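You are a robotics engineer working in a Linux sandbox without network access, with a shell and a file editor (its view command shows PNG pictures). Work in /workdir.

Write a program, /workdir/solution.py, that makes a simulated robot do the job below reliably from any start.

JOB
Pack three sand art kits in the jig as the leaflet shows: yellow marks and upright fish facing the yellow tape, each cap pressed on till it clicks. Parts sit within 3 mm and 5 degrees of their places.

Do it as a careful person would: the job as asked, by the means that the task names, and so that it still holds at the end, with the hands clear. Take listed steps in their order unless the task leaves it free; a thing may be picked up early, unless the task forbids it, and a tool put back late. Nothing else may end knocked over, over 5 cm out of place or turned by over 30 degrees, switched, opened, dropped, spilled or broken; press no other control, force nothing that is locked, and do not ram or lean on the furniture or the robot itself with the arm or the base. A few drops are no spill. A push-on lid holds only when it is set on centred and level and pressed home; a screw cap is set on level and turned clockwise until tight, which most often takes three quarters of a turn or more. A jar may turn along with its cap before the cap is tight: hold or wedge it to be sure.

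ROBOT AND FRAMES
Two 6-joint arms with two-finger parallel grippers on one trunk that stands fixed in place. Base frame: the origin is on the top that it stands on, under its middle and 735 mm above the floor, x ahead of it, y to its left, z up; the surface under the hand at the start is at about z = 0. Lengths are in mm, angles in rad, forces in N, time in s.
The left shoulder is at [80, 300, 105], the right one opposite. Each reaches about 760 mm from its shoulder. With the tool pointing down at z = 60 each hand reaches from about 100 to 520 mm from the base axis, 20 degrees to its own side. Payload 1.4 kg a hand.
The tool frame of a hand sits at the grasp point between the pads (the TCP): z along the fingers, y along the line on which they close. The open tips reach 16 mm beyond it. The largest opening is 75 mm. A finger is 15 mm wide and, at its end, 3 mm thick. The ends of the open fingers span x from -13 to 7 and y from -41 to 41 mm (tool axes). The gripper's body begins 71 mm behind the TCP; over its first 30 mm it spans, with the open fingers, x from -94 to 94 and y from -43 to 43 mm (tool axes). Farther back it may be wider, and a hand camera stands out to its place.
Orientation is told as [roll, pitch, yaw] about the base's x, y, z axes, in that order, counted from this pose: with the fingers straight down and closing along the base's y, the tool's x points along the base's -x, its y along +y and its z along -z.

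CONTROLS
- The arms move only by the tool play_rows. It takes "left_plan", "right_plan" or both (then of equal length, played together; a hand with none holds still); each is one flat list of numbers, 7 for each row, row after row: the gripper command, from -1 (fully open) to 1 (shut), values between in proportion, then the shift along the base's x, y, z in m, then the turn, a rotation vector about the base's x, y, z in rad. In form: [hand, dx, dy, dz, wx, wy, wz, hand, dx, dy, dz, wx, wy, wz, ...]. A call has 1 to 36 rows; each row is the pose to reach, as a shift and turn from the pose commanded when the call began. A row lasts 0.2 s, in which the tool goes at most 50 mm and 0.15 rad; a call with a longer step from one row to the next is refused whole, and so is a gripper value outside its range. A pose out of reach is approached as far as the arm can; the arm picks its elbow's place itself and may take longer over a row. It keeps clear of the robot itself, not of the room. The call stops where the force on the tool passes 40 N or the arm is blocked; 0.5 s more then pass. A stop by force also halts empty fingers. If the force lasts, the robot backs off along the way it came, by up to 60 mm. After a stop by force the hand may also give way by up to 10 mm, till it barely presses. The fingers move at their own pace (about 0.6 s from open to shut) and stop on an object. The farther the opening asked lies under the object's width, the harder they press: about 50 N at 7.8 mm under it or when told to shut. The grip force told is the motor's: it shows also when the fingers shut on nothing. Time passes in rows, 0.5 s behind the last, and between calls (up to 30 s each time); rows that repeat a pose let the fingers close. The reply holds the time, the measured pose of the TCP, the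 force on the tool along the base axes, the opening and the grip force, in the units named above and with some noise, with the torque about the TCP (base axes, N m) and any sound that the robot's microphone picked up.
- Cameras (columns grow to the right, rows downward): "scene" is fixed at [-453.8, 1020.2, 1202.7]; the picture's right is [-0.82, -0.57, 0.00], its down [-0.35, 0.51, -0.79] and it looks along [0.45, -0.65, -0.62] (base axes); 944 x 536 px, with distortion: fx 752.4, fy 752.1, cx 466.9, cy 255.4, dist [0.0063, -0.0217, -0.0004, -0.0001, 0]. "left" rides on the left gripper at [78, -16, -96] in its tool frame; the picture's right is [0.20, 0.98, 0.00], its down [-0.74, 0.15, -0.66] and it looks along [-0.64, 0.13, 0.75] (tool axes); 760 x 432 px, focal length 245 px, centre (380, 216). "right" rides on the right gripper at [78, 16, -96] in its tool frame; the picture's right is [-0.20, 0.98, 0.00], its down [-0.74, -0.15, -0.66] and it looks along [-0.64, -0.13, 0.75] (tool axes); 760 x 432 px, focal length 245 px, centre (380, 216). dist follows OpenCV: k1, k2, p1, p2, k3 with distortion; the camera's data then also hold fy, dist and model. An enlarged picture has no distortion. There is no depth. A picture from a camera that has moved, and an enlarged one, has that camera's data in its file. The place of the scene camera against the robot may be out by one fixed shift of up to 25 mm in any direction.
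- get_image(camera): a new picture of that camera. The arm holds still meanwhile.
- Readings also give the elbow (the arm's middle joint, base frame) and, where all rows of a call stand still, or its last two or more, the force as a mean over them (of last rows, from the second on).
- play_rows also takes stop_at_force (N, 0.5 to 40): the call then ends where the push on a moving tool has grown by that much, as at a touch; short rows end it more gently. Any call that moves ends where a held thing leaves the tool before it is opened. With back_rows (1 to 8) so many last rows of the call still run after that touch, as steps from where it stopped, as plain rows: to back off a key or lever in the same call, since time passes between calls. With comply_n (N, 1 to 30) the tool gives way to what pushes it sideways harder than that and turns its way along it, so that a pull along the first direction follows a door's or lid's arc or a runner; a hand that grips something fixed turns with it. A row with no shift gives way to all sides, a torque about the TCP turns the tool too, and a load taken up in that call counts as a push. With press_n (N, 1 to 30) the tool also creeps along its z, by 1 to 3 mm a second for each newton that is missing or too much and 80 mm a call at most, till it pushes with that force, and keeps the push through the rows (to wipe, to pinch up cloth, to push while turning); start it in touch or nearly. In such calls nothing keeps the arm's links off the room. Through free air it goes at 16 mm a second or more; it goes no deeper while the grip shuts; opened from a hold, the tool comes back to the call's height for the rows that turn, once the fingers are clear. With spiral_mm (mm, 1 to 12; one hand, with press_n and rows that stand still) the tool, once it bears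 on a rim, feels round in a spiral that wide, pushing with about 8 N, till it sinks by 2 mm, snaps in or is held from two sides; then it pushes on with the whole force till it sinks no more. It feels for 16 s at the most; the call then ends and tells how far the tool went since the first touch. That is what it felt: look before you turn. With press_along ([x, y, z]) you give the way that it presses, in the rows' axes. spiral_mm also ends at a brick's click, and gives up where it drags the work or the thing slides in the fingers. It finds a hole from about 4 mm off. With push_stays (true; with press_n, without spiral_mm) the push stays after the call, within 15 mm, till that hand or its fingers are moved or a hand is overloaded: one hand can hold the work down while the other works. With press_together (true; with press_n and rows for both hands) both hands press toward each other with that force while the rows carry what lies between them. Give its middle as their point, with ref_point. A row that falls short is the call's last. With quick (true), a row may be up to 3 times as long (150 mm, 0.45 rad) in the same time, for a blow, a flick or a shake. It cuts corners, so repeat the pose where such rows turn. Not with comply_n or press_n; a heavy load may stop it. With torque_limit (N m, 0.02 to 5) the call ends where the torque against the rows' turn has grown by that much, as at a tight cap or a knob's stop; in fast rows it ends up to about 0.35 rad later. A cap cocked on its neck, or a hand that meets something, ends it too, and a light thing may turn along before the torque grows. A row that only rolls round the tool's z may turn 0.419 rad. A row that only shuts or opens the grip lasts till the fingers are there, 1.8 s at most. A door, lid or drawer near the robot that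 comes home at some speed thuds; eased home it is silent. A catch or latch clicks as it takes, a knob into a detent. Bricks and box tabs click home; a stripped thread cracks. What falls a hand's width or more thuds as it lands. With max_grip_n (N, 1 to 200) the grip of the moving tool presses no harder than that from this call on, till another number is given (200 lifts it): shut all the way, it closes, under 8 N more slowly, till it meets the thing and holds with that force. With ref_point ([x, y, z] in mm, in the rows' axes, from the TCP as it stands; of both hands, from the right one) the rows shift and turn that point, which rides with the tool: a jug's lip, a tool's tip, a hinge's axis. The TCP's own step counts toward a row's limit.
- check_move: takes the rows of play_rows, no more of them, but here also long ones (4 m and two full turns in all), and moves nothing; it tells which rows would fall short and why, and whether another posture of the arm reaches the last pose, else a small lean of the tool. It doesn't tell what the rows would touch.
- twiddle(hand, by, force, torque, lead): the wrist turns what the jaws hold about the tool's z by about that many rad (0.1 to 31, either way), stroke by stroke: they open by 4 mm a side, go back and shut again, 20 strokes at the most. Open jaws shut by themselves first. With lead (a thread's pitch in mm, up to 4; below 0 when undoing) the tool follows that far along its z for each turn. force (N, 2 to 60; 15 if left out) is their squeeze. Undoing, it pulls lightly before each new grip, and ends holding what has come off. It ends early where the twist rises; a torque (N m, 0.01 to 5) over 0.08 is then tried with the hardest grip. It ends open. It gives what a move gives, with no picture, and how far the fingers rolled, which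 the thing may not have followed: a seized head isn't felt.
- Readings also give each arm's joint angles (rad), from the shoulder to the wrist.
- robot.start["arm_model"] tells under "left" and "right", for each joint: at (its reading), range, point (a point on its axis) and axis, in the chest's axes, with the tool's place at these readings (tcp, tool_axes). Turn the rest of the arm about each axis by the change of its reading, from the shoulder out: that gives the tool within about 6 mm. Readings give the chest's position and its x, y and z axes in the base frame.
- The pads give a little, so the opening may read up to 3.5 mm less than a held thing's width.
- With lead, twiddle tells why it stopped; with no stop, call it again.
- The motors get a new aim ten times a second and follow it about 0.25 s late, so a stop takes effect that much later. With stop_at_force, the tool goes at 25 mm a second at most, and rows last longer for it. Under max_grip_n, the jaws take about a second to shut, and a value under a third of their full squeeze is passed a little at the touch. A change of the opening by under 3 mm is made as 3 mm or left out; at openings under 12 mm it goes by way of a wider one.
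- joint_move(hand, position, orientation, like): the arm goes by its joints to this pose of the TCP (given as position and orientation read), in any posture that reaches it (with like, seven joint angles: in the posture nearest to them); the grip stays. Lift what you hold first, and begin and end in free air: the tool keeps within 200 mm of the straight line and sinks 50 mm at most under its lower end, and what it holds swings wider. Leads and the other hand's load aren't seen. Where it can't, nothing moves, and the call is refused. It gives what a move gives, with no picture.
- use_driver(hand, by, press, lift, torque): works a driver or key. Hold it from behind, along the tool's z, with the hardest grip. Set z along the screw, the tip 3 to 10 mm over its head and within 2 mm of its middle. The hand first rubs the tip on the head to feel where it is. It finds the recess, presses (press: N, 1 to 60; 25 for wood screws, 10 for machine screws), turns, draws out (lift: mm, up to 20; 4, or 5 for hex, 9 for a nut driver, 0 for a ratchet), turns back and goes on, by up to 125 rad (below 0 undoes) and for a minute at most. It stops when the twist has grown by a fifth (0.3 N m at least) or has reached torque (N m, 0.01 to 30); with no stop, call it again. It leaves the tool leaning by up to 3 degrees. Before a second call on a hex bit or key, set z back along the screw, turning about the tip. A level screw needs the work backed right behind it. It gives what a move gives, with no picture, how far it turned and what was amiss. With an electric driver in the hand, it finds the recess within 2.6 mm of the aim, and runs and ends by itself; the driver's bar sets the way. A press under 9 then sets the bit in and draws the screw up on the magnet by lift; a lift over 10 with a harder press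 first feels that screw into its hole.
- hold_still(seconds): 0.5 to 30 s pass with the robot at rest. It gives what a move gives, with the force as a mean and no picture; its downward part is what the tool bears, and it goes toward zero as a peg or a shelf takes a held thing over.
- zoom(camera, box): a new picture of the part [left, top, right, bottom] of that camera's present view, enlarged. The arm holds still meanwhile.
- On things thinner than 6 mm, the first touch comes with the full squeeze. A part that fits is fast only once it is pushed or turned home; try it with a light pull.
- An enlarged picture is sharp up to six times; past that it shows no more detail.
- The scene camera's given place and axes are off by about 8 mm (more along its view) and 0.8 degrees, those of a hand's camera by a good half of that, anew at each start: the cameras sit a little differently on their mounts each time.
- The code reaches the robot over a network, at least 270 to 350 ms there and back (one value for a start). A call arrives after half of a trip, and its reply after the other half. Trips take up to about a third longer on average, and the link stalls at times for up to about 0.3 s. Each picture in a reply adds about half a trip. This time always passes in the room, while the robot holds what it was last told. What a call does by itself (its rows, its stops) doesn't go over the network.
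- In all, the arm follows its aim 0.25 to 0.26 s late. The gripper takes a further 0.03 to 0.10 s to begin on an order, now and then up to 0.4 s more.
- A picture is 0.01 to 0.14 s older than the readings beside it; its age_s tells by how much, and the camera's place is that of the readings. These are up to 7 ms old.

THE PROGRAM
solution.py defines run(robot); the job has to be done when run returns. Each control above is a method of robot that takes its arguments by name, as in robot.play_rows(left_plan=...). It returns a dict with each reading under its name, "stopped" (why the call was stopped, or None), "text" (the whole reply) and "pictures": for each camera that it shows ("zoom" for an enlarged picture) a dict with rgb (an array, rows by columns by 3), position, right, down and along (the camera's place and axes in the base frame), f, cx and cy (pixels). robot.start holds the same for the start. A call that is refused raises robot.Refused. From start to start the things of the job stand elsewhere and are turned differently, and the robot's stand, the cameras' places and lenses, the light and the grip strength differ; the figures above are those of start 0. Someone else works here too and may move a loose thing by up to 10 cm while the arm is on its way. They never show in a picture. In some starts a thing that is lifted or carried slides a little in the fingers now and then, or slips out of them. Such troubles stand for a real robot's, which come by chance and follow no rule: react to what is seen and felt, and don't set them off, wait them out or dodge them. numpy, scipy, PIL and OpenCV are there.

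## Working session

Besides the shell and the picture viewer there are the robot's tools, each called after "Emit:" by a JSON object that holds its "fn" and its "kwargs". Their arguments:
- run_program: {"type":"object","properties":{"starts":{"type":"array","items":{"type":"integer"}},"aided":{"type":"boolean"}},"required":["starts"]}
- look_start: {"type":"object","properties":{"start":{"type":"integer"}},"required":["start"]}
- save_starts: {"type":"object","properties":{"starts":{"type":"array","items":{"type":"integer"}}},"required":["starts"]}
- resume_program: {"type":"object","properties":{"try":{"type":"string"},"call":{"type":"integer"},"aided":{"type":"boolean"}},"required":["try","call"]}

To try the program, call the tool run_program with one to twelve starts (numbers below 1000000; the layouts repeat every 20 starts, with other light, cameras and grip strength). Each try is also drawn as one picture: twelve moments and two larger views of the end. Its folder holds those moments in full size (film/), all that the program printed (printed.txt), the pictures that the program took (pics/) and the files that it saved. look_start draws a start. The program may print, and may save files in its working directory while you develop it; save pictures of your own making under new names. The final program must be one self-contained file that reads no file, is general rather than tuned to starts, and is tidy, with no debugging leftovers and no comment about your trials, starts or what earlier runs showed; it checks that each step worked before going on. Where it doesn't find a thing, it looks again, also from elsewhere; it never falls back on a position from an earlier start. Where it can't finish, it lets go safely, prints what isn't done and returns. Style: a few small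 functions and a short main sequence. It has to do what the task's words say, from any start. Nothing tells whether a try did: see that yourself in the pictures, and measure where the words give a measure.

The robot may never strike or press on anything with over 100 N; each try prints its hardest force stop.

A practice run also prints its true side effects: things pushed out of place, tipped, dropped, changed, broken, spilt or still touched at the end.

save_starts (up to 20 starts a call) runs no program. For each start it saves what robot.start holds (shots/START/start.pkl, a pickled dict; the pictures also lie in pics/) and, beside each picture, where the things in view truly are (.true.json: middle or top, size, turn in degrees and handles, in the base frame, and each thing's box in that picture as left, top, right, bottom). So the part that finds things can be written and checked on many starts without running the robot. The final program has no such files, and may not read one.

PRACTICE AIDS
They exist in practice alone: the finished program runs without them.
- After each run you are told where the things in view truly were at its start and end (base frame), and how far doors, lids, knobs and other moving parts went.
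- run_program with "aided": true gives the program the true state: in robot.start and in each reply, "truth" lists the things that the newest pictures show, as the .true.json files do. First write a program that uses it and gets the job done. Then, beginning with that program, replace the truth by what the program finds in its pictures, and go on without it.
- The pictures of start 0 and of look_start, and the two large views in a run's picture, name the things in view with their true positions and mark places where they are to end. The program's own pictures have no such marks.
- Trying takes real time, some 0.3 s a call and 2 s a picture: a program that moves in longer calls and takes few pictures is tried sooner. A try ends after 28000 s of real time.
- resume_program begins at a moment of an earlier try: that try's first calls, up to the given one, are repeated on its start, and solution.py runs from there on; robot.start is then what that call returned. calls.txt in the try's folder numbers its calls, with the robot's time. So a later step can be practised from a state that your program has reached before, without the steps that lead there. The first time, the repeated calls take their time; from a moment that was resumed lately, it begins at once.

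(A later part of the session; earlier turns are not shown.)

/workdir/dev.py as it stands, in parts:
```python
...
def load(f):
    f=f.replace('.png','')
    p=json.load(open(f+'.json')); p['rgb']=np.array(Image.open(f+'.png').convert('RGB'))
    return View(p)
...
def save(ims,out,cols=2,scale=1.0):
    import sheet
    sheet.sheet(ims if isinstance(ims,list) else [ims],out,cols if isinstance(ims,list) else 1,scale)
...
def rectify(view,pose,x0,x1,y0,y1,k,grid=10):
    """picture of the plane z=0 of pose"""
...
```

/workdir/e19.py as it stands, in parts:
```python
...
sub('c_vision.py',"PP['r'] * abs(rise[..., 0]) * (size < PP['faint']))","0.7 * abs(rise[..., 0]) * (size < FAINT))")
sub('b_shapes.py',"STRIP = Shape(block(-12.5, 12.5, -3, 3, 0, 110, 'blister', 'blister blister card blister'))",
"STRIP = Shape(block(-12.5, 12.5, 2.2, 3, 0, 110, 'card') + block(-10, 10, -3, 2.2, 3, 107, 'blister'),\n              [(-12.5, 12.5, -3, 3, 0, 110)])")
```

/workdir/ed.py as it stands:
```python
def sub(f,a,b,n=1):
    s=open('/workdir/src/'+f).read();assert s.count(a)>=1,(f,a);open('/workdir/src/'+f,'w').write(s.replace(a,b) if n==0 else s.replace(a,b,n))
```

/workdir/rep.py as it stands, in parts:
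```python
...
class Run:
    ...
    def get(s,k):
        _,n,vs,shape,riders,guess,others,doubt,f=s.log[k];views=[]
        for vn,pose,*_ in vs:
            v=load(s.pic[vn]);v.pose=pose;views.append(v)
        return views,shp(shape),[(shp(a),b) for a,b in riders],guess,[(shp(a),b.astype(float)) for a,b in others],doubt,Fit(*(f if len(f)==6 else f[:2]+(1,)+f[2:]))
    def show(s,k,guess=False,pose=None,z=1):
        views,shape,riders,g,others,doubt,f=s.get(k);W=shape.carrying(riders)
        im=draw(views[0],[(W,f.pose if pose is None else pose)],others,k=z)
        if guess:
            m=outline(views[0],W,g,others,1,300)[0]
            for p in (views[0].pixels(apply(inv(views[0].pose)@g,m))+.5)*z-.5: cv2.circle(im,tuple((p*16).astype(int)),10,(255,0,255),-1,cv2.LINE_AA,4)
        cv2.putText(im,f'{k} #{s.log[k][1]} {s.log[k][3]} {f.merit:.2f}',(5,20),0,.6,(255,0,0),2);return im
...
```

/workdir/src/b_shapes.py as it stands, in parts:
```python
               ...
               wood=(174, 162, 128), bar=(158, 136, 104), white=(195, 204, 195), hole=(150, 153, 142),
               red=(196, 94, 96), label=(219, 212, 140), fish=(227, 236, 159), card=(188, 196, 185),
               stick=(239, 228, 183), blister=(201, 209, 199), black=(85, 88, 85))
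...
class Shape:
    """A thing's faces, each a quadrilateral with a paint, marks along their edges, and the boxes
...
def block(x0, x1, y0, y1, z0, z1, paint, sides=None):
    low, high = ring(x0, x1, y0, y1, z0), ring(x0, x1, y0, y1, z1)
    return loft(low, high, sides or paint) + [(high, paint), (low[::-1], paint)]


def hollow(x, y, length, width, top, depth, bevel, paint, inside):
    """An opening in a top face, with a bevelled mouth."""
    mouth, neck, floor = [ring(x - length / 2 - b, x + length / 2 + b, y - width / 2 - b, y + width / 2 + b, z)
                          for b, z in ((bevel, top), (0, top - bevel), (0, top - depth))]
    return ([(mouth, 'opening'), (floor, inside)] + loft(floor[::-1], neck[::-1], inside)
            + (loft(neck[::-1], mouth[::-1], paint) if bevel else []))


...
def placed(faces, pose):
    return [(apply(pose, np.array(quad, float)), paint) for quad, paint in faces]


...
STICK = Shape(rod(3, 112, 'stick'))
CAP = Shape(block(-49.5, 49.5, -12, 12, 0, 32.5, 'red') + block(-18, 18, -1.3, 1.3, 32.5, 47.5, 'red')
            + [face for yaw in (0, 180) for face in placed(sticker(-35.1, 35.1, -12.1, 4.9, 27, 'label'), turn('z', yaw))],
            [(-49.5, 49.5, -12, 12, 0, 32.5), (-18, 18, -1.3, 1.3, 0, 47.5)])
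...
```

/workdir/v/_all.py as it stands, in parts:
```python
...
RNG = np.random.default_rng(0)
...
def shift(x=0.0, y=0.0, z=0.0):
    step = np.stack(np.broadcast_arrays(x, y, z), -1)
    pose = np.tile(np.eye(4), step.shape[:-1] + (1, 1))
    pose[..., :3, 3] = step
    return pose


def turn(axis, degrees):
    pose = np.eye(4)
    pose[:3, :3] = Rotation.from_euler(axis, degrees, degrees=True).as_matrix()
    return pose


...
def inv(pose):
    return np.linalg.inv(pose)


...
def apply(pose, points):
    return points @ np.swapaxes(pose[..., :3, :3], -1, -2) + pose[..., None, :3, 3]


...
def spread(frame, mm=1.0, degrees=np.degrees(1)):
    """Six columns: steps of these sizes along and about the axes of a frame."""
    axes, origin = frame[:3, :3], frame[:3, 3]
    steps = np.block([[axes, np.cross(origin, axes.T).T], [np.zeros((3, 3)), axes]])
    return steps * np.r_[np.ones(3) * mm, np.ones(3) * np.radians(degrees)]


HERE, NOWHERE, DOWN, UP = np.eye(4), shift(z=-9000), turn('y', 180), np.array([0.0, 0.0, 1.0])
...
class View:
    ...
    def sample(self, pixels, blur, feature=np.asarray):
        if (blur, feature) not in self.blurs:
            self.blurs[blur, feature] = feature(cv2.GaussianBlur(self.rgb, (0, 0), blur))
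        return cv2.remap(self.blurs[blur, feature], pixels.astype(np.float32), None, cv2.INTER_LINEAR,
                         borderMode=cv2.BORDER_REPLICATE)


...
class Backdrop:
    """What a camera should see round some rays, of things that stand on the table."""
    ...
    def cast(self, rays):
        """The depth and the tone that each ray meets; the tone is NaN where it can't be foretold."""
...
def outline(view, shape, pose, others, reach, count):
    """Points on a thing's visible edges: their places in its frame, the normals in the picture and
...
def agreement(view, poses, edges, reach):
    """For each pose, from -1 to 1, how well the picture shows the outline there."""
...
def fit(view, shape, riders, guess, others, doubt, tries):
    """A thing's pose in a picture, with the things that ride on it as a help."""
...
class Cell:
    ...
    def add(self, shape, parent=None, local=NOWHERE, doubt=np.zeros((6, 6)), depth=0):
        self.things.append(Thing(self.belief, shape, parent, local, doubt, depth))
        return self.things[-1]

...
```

View /workdir/v/a.png

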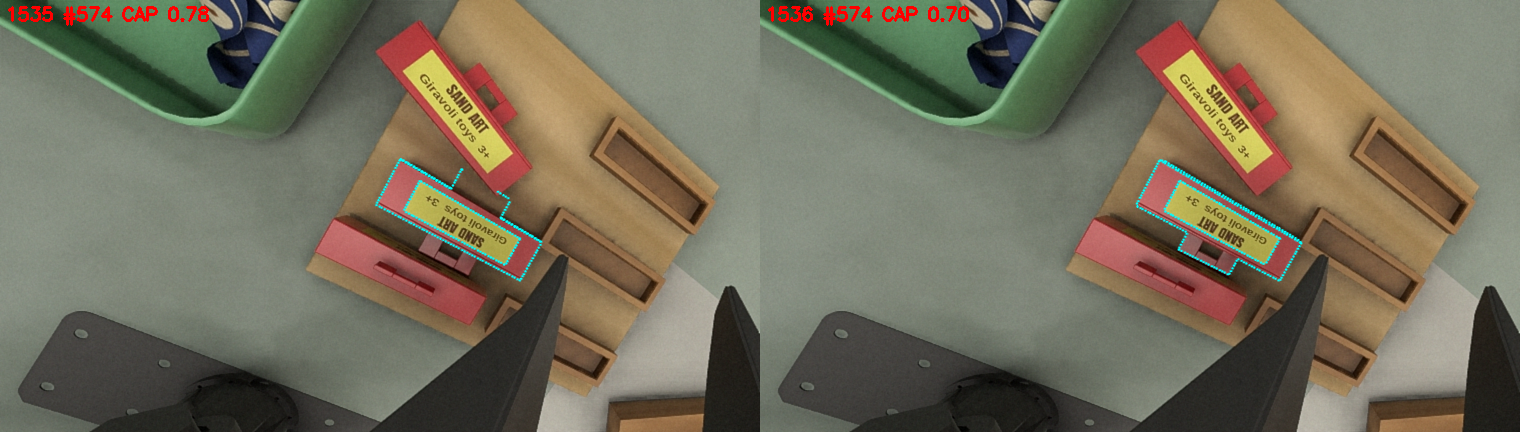

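```bash
cd /workdir && export OMP_NUM_THREADS=1 OPENBLAS_NUM_THREADS=1 && python - <<'E'
from rep import *
r=Run('021_start48')
F=shift(z=32.5)@turn('x',180)
ims=[]
v,*_,f=r.get(1811);ims.append(rectify(v[0],f.pose@F@turn('x',180),-55,55,-18,18,8,5))
v,*_,f=r.get(1769);ims.append(rectify(v[0],f.pose@F@turn('x',180),-55,55,-18,18,8,5))
v,*_,f=r.get(1724);ims.append(rectify(v[0],f.pose@F@turn('x',90),-55,55,18,54,8,5))
v,*_,f=r.get(1559);ims.append(rectify(v[0],f.pose@turn('x',90),-55,55,18,54,8,5))
save(ims,'v/a.png',2,1.0)
print(ims[0][150,400],ims[0][60,400],ims[1][150,500],ims[1][55,500])
E
```

```text
[51  4  7] [96 22 23] [41  9  8] [209  56  62]
```

View /workdir/v/a.png

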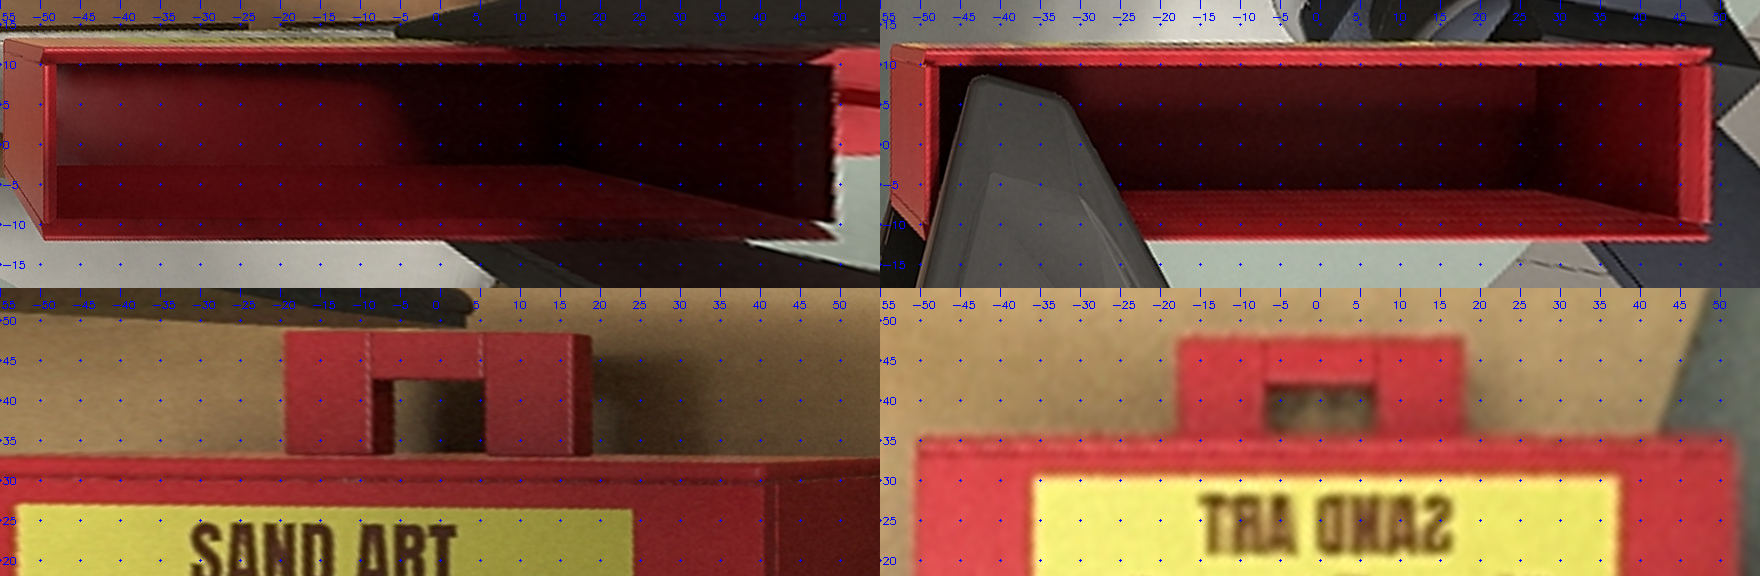

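```bash
cd /workdir && export OMP_NUM_THREADS=1 OPENBLAS_NUM_THREADS=1 && cp -r src src_021 && python - <<'E'
from ed import sub
sub('b_shapes.py',"""CAP = Shape(block(-49.5, 49.5, -12, 12, 0, 32.5, 'red') + block(-18, 18, -1.3, 1.3, 32.5, 47.5, 'red')
""","""CAP = Shape(block(-49.5, 49.5, -12, 12, 0, 32.5, 'red') + placed(hollow(0, 0, 95, 19.6, 0, 30, 0, 'red', 'maroon'), turn('x', 180))
            + [face for x0, x1, z in ((-18, -7, 32.5), (-7, 7, 41.5), (7, 18, 32.5)) for face in block(x0, x1, -1.3, 1.3, z, 47.5, 'red')]
""")
sub('b_shapes.py',"red=(196, 94, 96), label","red=(196, 94, 96), maroon=(105, 45, 47), label")
E
cat > fp.py <<'E'
from rep import *
def support(view,shape,pose,others):
    e=outline(view,shape,pose,others,2,3000);return agreement(view,pose[None],e,2)[0]*len(e[0])
F=shift(z=32.5)@turn('x',180)
R=[];M=[]
for d in sorted(sum([glob.glob(f'/workdir/runs/{a}*') for a in sys.argv[1:]],[])):
    if not glob.glob(d+'/log.pkl'): continue
    r=Run(d);best={}
    for k,l in enumerate(r.log):
        if l[0]=='fit' and l[3]=='CAP' and l[-1][0]>0.6:
            key=(l[1],*np.round(apply(l[-1][3],np.array([[0,0,16.]]))[0]/40))
            if key not in best or l[-1][0]>r.log[best[key]][-1][0]: best[key]=k
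    out=[]
    for k in best.values():
        v,s,_,g,o,_,f=r.get(k);a,b=support(v[0],CAP,f.pose,o),support(v[0],CAP,f.pose@F,o)
        e=outline(v[0],CAP,f.pose,o,2,300);M.append((f.merit,agreement(v[0],f.pose[None],e,2)[0]*min(len(e[0])/90,1)))
        R.append(b/a)
        if b/a>0.97: out.append(f'{k}:{b/a:.2f}')
    print(d[14:],len(best),*out,flush=True)
print(np.percentile(R,[5,25,50,75,90]),np.mean(M,0))
E
python fp.py 021_start4 021_start30 021_start32 021_start33 021_start34 020_start2[1-6]
```

```text
020_start21 66 201:1.34 246:1.04 247:1.23 271:1.00 288:1.28 301:1.46 1701:1.00 2104:1.10 2108:1.04 2112:1.05
020_start22 52 1699:0.99 1707:1.01 1819:0.98
020_start23 67 178:1.05 234:1.29 222:0.97 1588:1.19 1607:0.99 1622:1.05 1626:0.99 1794:1.07 1803:1.08 1807:1.06 1811:1.00 1970:1.04 1974:1.00
020_start24 63 244:0.98 330:1.62 1588:0.98 1761:1.10 1770:1.07 1774:1.04 1778:1.03 1925:1.07
020_start25 65 230:1.05 218:1.05 241:1.06 287:1.57 289:1.14 1495:1.06 1504:1.09 1545:1.20 1715:1.17 1916:1.14 1920:1.06 1924:1.14 1996:1.00
020_start26 72 206:1.53 212:1.25 253:1.46 298:1.03 1533:1.05 1547:1.23 1615:1.02 1619:1.06 1963:1.14 1967:1.19 1971:1.12
021_start30 50 332:0.98 1546:1.12 1551:0.98 1643:1.03
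021_start32 66 289:1.01 1566:0.97 1623:1.07 1770:1.09 2103:1.10 2107:1.07 2111:1.13
021_start33 53 341:1.02 1869:0.99 1879:1.02 1883:1.03 2033:1.03 2086:0.97 2094:0.98
021_start34 58 210:1.56 222:1.49 237:1.10 286:1.03 1890:0.98 1894:1.09 1927:1.21 2073:1.13
021_start47 56 197:1.28 184:1.30 236:1.00 259:1.01 277:1.12 1528:1.31 1541:0.98 1804:1.11 1813:1.00 1817:1.02
021_start48 149 251:1.15 1535:1.35 1560:1.42 1732:1.13 1759:1.21 1769:1.23 1773:1.18 1777:1.13 1803:1.29 1808:1.14 1811:1.24 1816:1.12 1819:1.22 1830:1.12 1833:1.23 1844:1.13 1847:1.24 1858:1.11 1861:1.23 1982:1.22 1987:1.07 1990:1.20 1995:1.11 1998:1.21 2010:1.10 2013:1.18 2024:1.05 2027:1.19 2038:1.05 2041:1.21 2169:1.31 2174:1.08 2177:1.25 2182:1.01 2185:1.21 2196:1.03 2199:1.21 2210:1.01 2213:1.24 2224:1.03 2227:1.23 2351:1.18 2356:1.14 2359:1.19 2364:1.12 2367:1.16 2759:1.33 2764:1.17 2767:1.20 2772:1.25 2775:1.19 2786:1.24 2789:1.18 2800:1.22 2803:1.16 2814:1.21 2938:1.40 2943:1.12 2946:1.10 2951:1.12 2954:1.13 2965:1.12 2968:1.08 2979:1.13 2982:1.09 2993:1.10 2996:1.06 3119:1.40 3124:1.08 3127:1.23 3132:1.09 3135:1.21 3146:1.09 3149:1.20 3160:1.11 3163:1.18 3174:1.13 3177:1.16 3297:1.36 3302:1.28 3305:1.14 3310:1.21 3313:1.11 3325:1.19 3328:1.09 3339:1.14 3342:1.12 3353:1.21 3356:1.15 3733:1.15 3738:1.35 3741:1.03 3746:1.39 3749:1.05 3761:1.23 3764:1.12 3776:1.34 3791:1.38 3794:0.99 4014:1.64 4322:1.04 4343:1.50 4357:1.28 4361:1.30 4365:1.18
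[0.63 0.78 0.86 0.96 1.15] [0.86 0.84]
```

```bash
cd /workdir && export OMP_NUM_THREADS=1 OPENBLAS_NUM_THREADS=1 && cat > fp.py <<'E'
from rep import *
import collections
def support(view,shape,pose,others):
    e=outline(view,shape,pose,others,2,3000);return agreement(view,pose[None],e,2)[0],len(e[0])
F=shift(z=32.5)@turn('x',180)
R=[]
for d in sorted(sum([glob.glob(f'/workdir/runs/{a}*') for a in sys.argv[1:]],[])):
    if not glob.glob(d+'/log.pkl'): continue
    r=Run(d);best={};cnt=collections.Counter(l[1] for l in r.log if l[0]=='fit')
    T={l[1]:l[2] for l in r.log if l[0]=='truth'}
    for k,l in enumerate(r.log):
        if l[0]=='fit' and l[3]=='CAP' and l[-1][0]>0.6:
            key=(l[1],*np.round(apply(l[-1][3],np.array([[0,0,16.]]))[0]/40))
            if key not in best or l[-1][0]>r.log[best[key]][-1][0]: best[key]=k
    for k in best.values():
        v,s,_,g,o,_,f=r.get(k);n=r.log[k][1]
        mid=apply(f.pose,np.array([[0,0,20.]]))[0]
        ts=[t for t in T.get(n,[]) if 'cap' in t['name']]
        if not ts: continue
        t=min(ts,key=lambda t:np.linalg.norm(t['centre']-mid))
        if np.linalg.norm(t['centre']-mid)>35: continue
        tilt=np.degrees(np.arccos(np.clip(f.pose[2,2],-1,1)))
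        if min(abs(tilt-t['tilt']),abs(180-tilt-t['tilt']))>12: continue
        if abs(t['tilt']-90)>15: wrong=abs(tilt-t['tilt'])>20
        elif f.pose[2,3]<40: wrong=abs((np.degrees(np.arctan2(f.pose[1,0],f.pose[0,0]))-t['yaw']+180)%360-180)>90 and f.pose[2,1]>0
        else: continue
        P,Q=(f.pose@F,f.pose) if wrong else (f.pose,f.pose@F)
        R.append((d[14:],k,cnt[n]>8,wrong,*support(v[0],CAP,P,o),*support(v[0],CAP,Q,o)))
pickle.dump(R,open('v/fp.pkl','wb'))
A=np.array([x[2:] for x in R],float)
for c in (0,.3,.5,.7):
    D=((A[:,2]-c)*A[:,3]-(A[:,4]-c)*A[:,5])/A[:,3]
    for s in (1,0): print(c,'find' if s else 'close',(A[:,0]==s).sum(),np.percentile(D[A[:,0]==s],[0,1,5,25,50,75]).round(3),(D[A[:,0]==s]<0).sum())
E
python fp.py 021_start4 021_start30 021_start32 021_start33 021_start34 020_start2[1-6]
```

```text
0 find 172 [-0.44 -0.2  -0.09  0.09  0.18  0.27] 23
0 close 585 [-0.22 -0.12 -0.    0.08  0.12  0.18] 30
0.3 find 172 [-0.23 -0.14 -0.03  0.13  0.21  0.26] 13
0.3 close 585 [-0.17 -0.05  0.02  0.13  0.18  0.23] 20
0.5 find 172 [-0.24 -0.16 -0.    0.14  0.22  0.27] 9
0.5 close 585 [-0.14 -0.09 -0.03  0.17  0.22  0.28] 57
0.7 find 172 [-0.24 -0.17  0.    0.14  0.22  0.28] 7
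0.7 close 585 [-0.16 -0.15 -0.07  0.19  0.26  0.31] 75
```

```bash
cd /workdir && export OMP_NUM_THREADS=1 OPENBLAS_NUM_THREADS=1 && python - <<'E'
from rep import *
R=pickle.load(open('v/fp.pkl','rb'))
bad=sorted([(((x[4]-.35)*x[5]-(x[6]-.35)*x[7])/x[5],x) for x in R])
for d,x in bad[:30]: print(round(d,2),x[0],x[1],x[2],x[3],np.round(x[4:],2))
F=shift(z=32.5)@turn('x',180)
ims=[]
for d,x in [b for b in bad if b[1][2]][:3]+[b for b in bad if not b[1][2]][:3]:
    r=Run(x[0]);f=r.get(x[1])[-1];P=f.pose@F if x[3] else f.pose
    ims.append(r.show(x[1],pose=P))
save(ims,'v/a.png',3,.85)
E
```

```text
-0.23 020_start26 206 True False [  0.43 217.     0.66 213.  ]
-0.16 021_start48 3779 False True [  0.87 144.     0.93 169.  ]
-0.15 020_start21 201 True False [  0.41 246.     0.57 237.  ]
-0.15 020_start26 212 True False [  0.47 262.     0.64 242.  ]
-0.08 020_start26 1547 True False [  0.83 319.     0.78 417.  ]
-0.08 020_start24 1541 True True [  0.89  69.     0.66 140.  ]
-0.08 021_start48 2182 False True [  0.67 552.     0.87 421.  ]
-0.08 021_start48 1724 False True [  0.85 772.     0.83 927.  ]
-0.08 021_start48 2210 False True [  0.67 570.     0.87 433.  ]
-0.07 020_start25 1545 True False [  0.93 120.     0.84 158.  ]
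-0.07 021_start48 2196 False True [  0.67 558.     0.87 422.  ]
-0.07 021_start48 2224 False True [  0.68 565.     0.87 426.  ]
-0.05 021_start48 3146 False True [  0.7  540.     0.91 381.  ]
-0.05 021_start48 1728 False True [  0.89 708.     0.8  930.  ]
-0.05 021_start48 3132 False True [  0.69 525.     0.91 367.  ]
-0.05 021_start48 3124 False True [  0.71 526.     0.91 376.  ]
-0.04 021_start48 3741 False True [  0.58 404.     0.68 335.  ]
-0.04 020_start23 1588 True False [  0.84 263.     0.74 353.  ]
-0.04 021_start33 341 True False [  0.63 273.     0.69 254.  ]
-0.03 021_start32 1566 True True [ 0.81 76.    0.85 74.  ]
-0.03 021_start48 2996 False True [  0.62 603.     0.72 485.  ]
-0.03 021_start48 3160 False True [  0.71 540.     0.9  385.  ]
-0.03 020_start25 212 True True [  0.65 169.     0.65 186.  ]
-0.03 021_start48 2174 False True [  0.72 565.     0.87 431.  ]
-0.03 021_start48 3749 False True [  0.61 387.     0.69 323.  ]
-0.02 021_start48 3174 False True [  0.71 539.     0.9  378.  ]
-0.02 021_start48 2968 False True [  0.63 600.     0.72 484.  ]
-0.02 021_start48 2982 False True [  0.64 596.     0.73 481.  ]
-0.01 021_start48 2946 False True [  0.64 594.     0.73 470.  ]
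-0.01 021_start48 1858 False True [  0.69 576.     0.8  446.  ]
```

View /workdir/v/a.png

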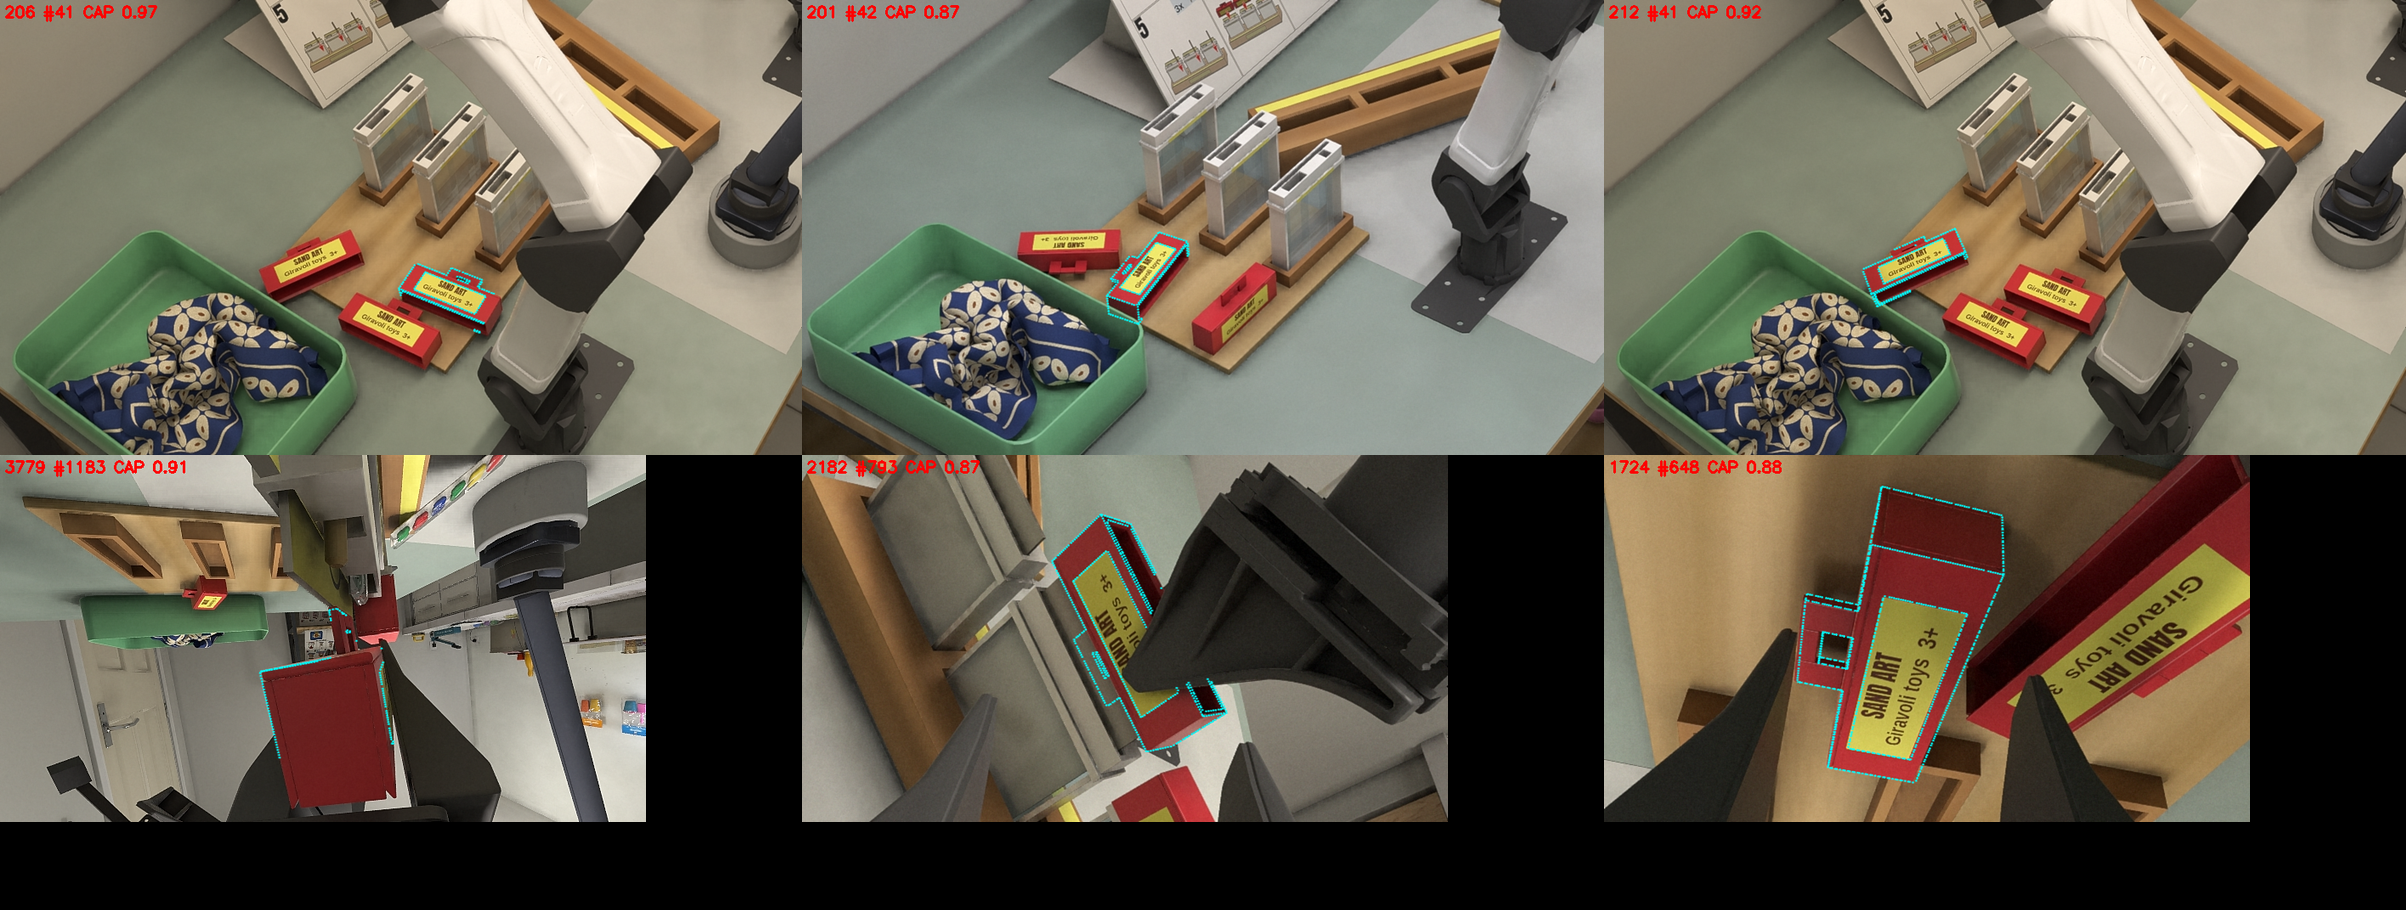

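```bash
cd /workdir && export OMP_NUM_THREADS=1 OPENBLAS_NUM_THREADS=1 && cp src_021/b_shapes.py src/ && cat > fq.py <<'E'
from rep import *
def vote(view, shape, poses, others):
    pixels = view.pixels(apply(inv(view.pose) @ poses, shape.marks)).reshape(-1, 2)
    pixels = RNG.uniform(*np.clip([pixels.min(0), pixels.max(0)], 0, view.size), (6000, 2))
    rays, seen = view.rays(pixels), view.sample(pixels[None], 1, tone)[0]
    first, second = [Backdrop([(shape, pose)] + others, view.pose, rays, 0).cast(rays)[1] for pose in poses]
    nearer = np.linalg.norm(seen - first, axis=1) < np.linalg.norm(seen - second, axis=1)
    votes = (2 * nearer - 1)[np.linalg.norm(first - second, axis=1) > 0.3]
    return votes.sum() / (len(votes) + 50),len(votes)
R=pickle.load(open('v/fp.pkl','rb'));F=shift(z=32.5)@turn('x',180);runs={};O=[]
for x in R:
    if x[0] not in runs: runs={x[0]:Run(x[0])}
    v,s,_,g,o,_,f=runs[x[0]].get(x[1]);P,Q=(f.pose@F,f.pose) if x[3] else (f.pose,f.pose@F)
    O.append((*vote(v[0],CAP,np.array([P,Q]),o),*x[:4]))
for s in (1,0): print(np.percentile([o[0] for o in O if o[4]==s],[0,1,5,10,25,50,75]))
for o in sorted(O)[:14]: print(round(o[0],2),*o[1:])
print([(round(o[0],2),o[3]) for o in O if o[5]][:40])
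E
python fq.py
```

```text
[-0.2  -0.12  0.    0.06  0.38  0.69  0.76]
[-0.73 -0.61 -0.08 -0.02  0.    0.19  0.63]
-0.73 401 021_start48 3160 False True
-0.72 359 021_start48 3124 False True
-0.71 374 021_start48 3132 False True
-0.7 367 021_start48 3146 False True
-0.69 365 021_start48 3174 False True
-0.67 220 021_start48 2196 False True
-0.6 227 021_start48 2224 False True
-0.57 229 021_start48 2182 False True
-0.51 212 021_start48 2174 False True
-0.41 229 021_start48 2210 False True
-0.32 30 021_start30 1751 False False
-0.29 20 021_start30 1759 False False
-0.27 21 021_start48 1759 False True
-0.25 22 020_start26 1911 False False
[(np.float64(0.75), 288), (np.float64(0.74), 301), (np.float64(-0.2), 179), (np.float64(0.71), 234), (np.float64(0.69), 330), (np.float64(0.4), 1541), (np.float64(-0.12), 212), (np.float64(0.55), 287), (np.float64(0.7), 253), (np.float64(0.0), 1566), (np.float64(0.72), 222), (np.float64(0.7), 1528), (np.float64(0.33), 1535), (np.float64(0.76), 1560), (np.float64(0.61), 1724), (np.float64(0.48), 1728), (np.float64(0.28), 1732), (np.float64(-0.27), 1759), (np.float64(0.0), 1769), (np.float64(0.0), 1773), (np.float64(-0.02), 1777), (np.float64(0.44), 1803), (np.float64(-0.06), 1808), (np.float64(-0.06), 1811), (np.float64(-0.17), 1816), (np.float64(-0.04), 1819), (np.float64(-0.2), 1830), (np.float64(-0.02), 1833), (np.float64(-0.22), 1844), (np.float64(0.0), 1847), (np.float64(-0.16), 1858), (np.float64(-0.02), 1861), (np.float64(0.44), 1982), (np.float64(0.24), 1987), (np.float64(-0.06), 1990), (np.float64(0.28), 1995), (np.float64(-0.12), 1998), (np.float64(0.23), 2010), (np.float64(-0.03), 2013), (np.float64(0.22), 2024)]
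```

```bash
cd /workdir && export OMP_NUM_THREADS=1 OPENBLAS_NUM_THREADS=1 && cat > s2.py <<'E'
from rep import *
ex=[('019_start14',1616),('020_start21',1540),('020_start28',1106),('021_start30',757),('021_start30',1040),('021_start32',1923),('021_start34',1151),('021_start34',1591),('021_start47',1163),('021_start47',1169),('021_start48',1105),('021_start48',1137),('021_start48',2010)]
ims=[]
for name,k in ex:
    r=Run(name);v,s,_,g,o,d,f=r.get(k)
    j=k-1
    while r.log[j-1][0]=='fit' and r.log[j-1][3]==r.log[k][3]: j-=1
    base=r.get(j)[-1];step=inv(base.pose)@f.pose
    for m in range(k+1,k+60):
        l=r.log[m]
        if l[0]=='fit' and l[3]==r.log[k][3] and np.linalg.norm(l[2][0][1][:3,3]-v[0].pose[:3,3])>60: break
    v2,_,_,g2,o2,d2,f2=r.get(m)
    D=spread(HERE,1,0.7)
    a,b=[fit(v2[0],s,[],p,o2,D,2) for p in (g2@inv(step),g2)]
    print(name,k,r.log[k][3],'watch %.2f>%.2f  own %.2f>%.2f'%(base.merit,f.merit,a.merit,b.merit),a.count,b.count)
    if k in (757,1163,1169,1591): ims+=[r.show(j),r.show(k),r.show(m,pose=b.pose)]
save(ims,'v/a.png',3,.8)
E
python s2.py
```

```text
019_start14 1616 STICK watch 0.05>0.52  own 0.80>0.86 219 238
020_start21 1540 STICK watch 0.36>0.67  own 0.66>0.65 240 238Traceback (most recent call last):
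  File "/workdir/s2.py", line 5, in <module>
    r=Run(name);v,s,_,g,o,d,f=r.get(k)
  File "/workdir/rep.py", line 7, in __init__
    s.dir=glob.glob(f'/workdir/runs/{name}*')[0] if not os.path.isdir(name) else name;s.log=pickle.load(open(s.dir+'/log.pkl','rb'))
                                                                                                        ~~~~^^^^^^^^^^^^^^^^^^^^^^^
FileNotFoundError: [Errno 2] No such file or directory: '/workdir/runs/020_start28/log.pkl'
```

View /workdir/v/a.png

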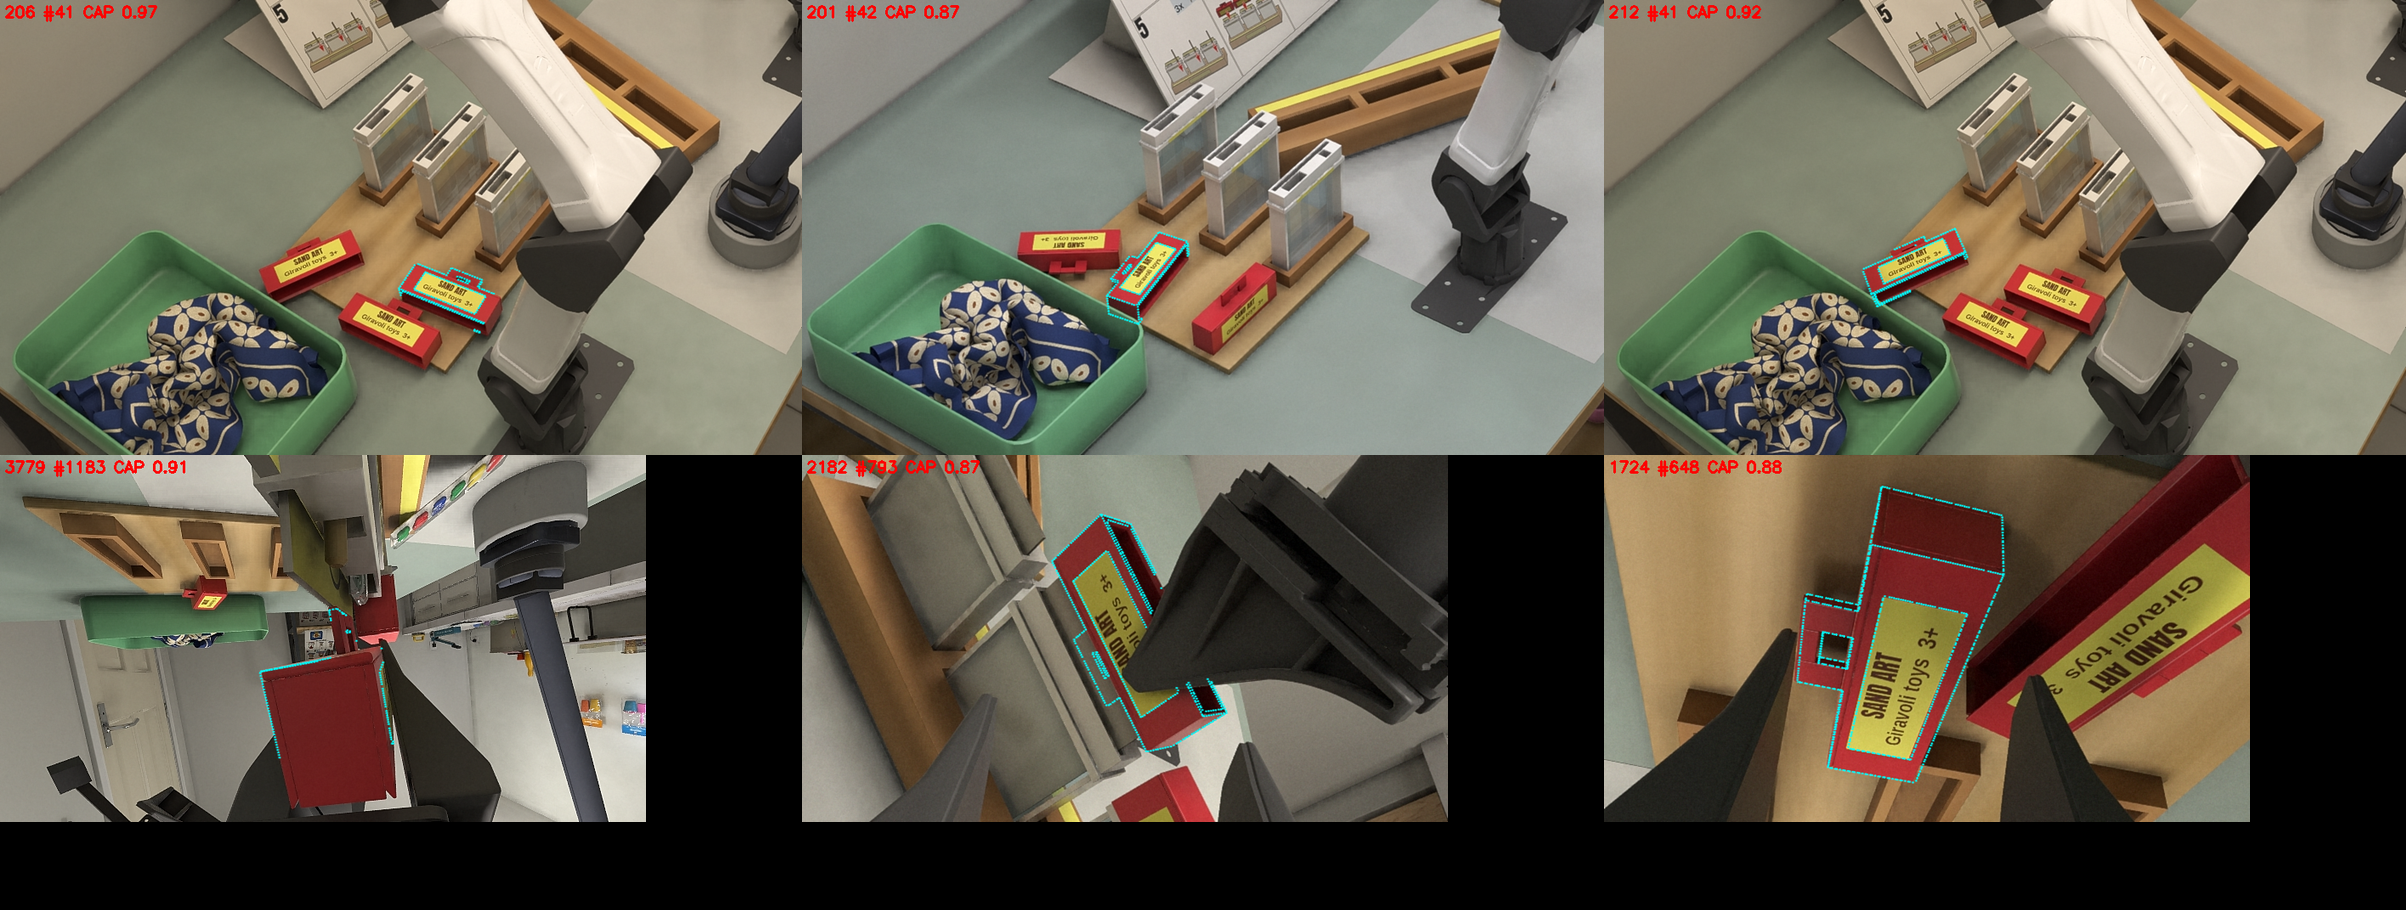

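```bash
cd /workdir && export OMP_NUM_THREADS=1 OPENBLAS_NUM_THREADS=1 && sed -i "s/('020_start28',1106),//" s2.py && rm v/a.png && python s2.py
```

```text
019_start14 1616 STICK watch 0.05>0.52  own 0.80>0.86 219 238
020_start21 1540 STICK watch 0.36>0.67  own 0.66>0.65 240 238
021_start30 757 BOARD watch 0.55>0.87  own 0.59>0.83 300 300
021_start30 1040 STRIP watch 0.64>0.79  own 0.78>0.76 172 170Traceback (most recent call last):
  File "/workdir/s2.py", line 12, in <module>
    v2,_,_,g2,o2,d2,f2=r.get(m)
                       ~~~~~^^^
  File "/workdir/rep.py", line 12, in get
    _,n,vs,shape,riders,guess,others,doubt,f=s.log[k];views=[]
    ^^^^^^^^^^^^^^^^^^^^^^^^^^^^^^^^^^^^^^^^
ValueError: not enough values to unpack (expected 9, got 3)
```

View /workdir/v/a.png

```text
The path /workdir/v/a.png does not exist. Please provide a valid path.
```

```bash
cd /workdir && export OMP_NUM_THREADS=1 OPENBLAS_NUM_THREADS=1 && sed -i "s/('021_start32',1923),//" s2.py && python s2.py | tail -7
```

```text
021_start34 1151 STRIP watch 0.35>0.79  own 0.73>0.74 154 161
021_start34 1591 STICK watch 0.13>0.70  own 0.69>0.83 247 235
021_start47 1163 STICK watch 0.41>0.59  own 0.68>0.83 246 141
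021_start47 1169 STICK watch 0.46>0.81  own 0.80>0.82 175 143
021_start48 1105 STRIP watch 0.51>0.80  own 0.64>0.50 231 224
021_start48 1137 STRIP watch 0.46>0.73  own 0.49>0.49 300 200
021_start48 2010 CAP watch 0.21>0.77  own 0.55>0.76 300 300
```

View /workdir/v/a.png

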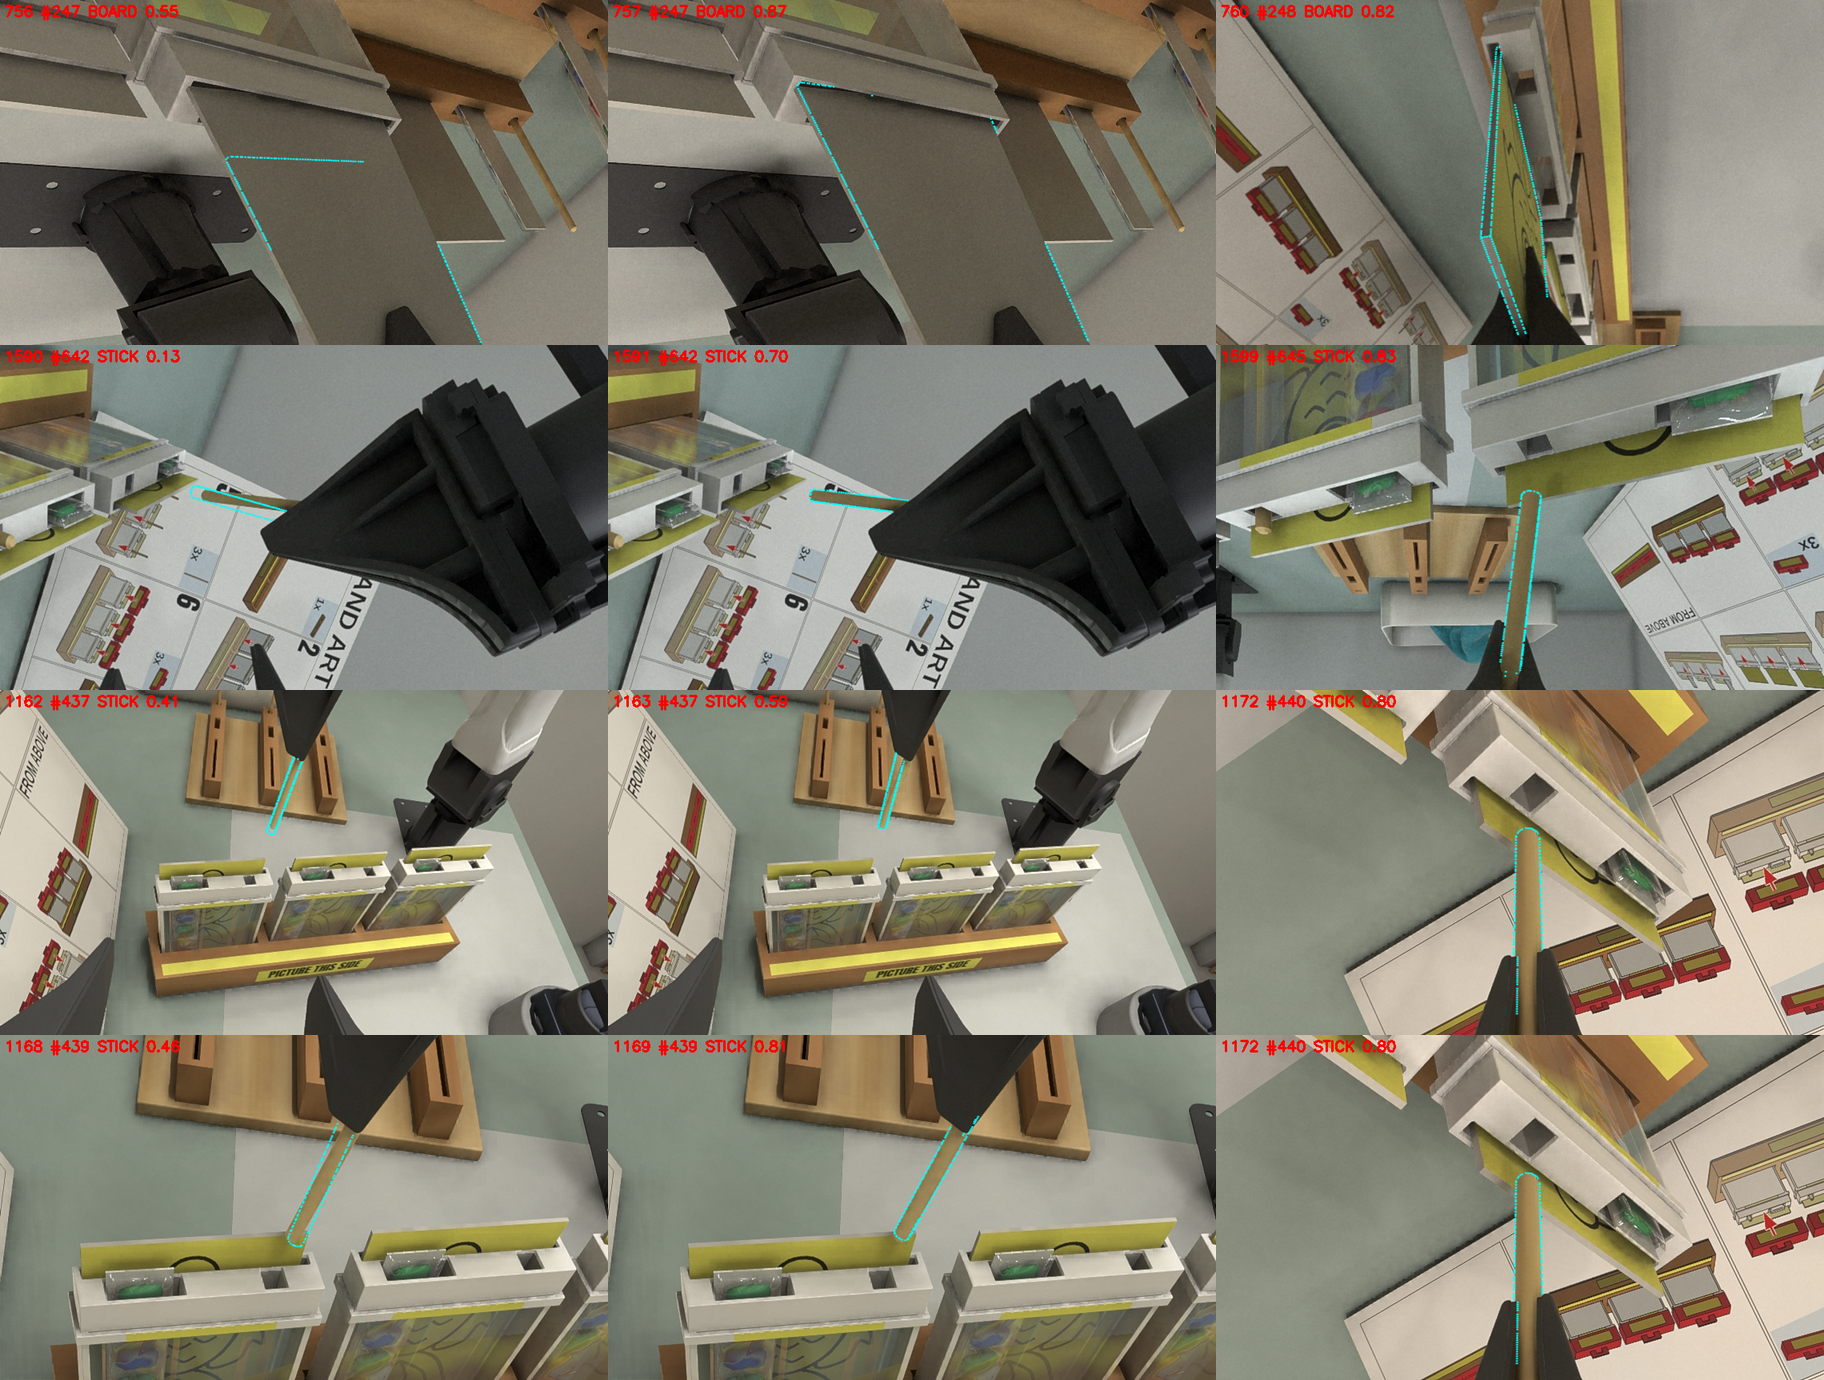

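```bash
cd /workdir && export OMP_NUM_THREADS=1 OPENBLAS_NUM_THREADS=1 && cat > rel.py <<'E'
from rep import *
def releases(pats):
    for d in sorted(sum([glob.glob(f'/workdir/runs/{a}*') for a in pats],[])):
        if not glob.glob(d+'/log.pkl'): continue
        r=Run(d);seen=set()
        for k,l in enumerate(r.log):
            if l[0]=='fit' and l[3] in('BOARD','STRIP','STICK'):
                sd=np.sqrt((l[7]**2).sum(1))
                if abs(l[5][2,3]-12.5)<6 and any(s=='CASE' and np.linalg.norm(p[:2,3]-l[5][:2,3])<35 for s,p in l[6]) and l[1] not in seen:
                    seen.add(l[1]);yield d[14:],r,k
if __name__=='__main__':
    import collections;S=collections.defaultdict(list);ims=[]
    for name,r,k in releases(sys.argv[1:]):
        l=r.log[k];S[l[3]].append((round(l[-1][0],2),l[-1][1]))
        if l[3]=='STRIP' and len(ims)<9 and name>='021_start33' and (k%2 or '48' in name): ims.append(r.show(k))
    for k,v in S.items(): print(k,len(v),np.percentile(v,[0,5,25,50,75],axis=0).T)
    save(ims,'v/a.png',3,.8)
E
python rel.py 021_start48 021_start47 021_start3[0-5]
```

```text
BOARD 21 [[  0.59   0.62   0.71   0.74   0.79]
 [ 94.   108.   135.   208.   245.  ]]
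STRIP 21 [[  0.     0.     0.     0.19   0.3 ]
 [  0.     0.     0.   102.   236.  ]]
STICK 21 [[  0.     0.04   0.23   0.4    0.46]
 [  0.    17.    41.   168.   203.  ]]
```

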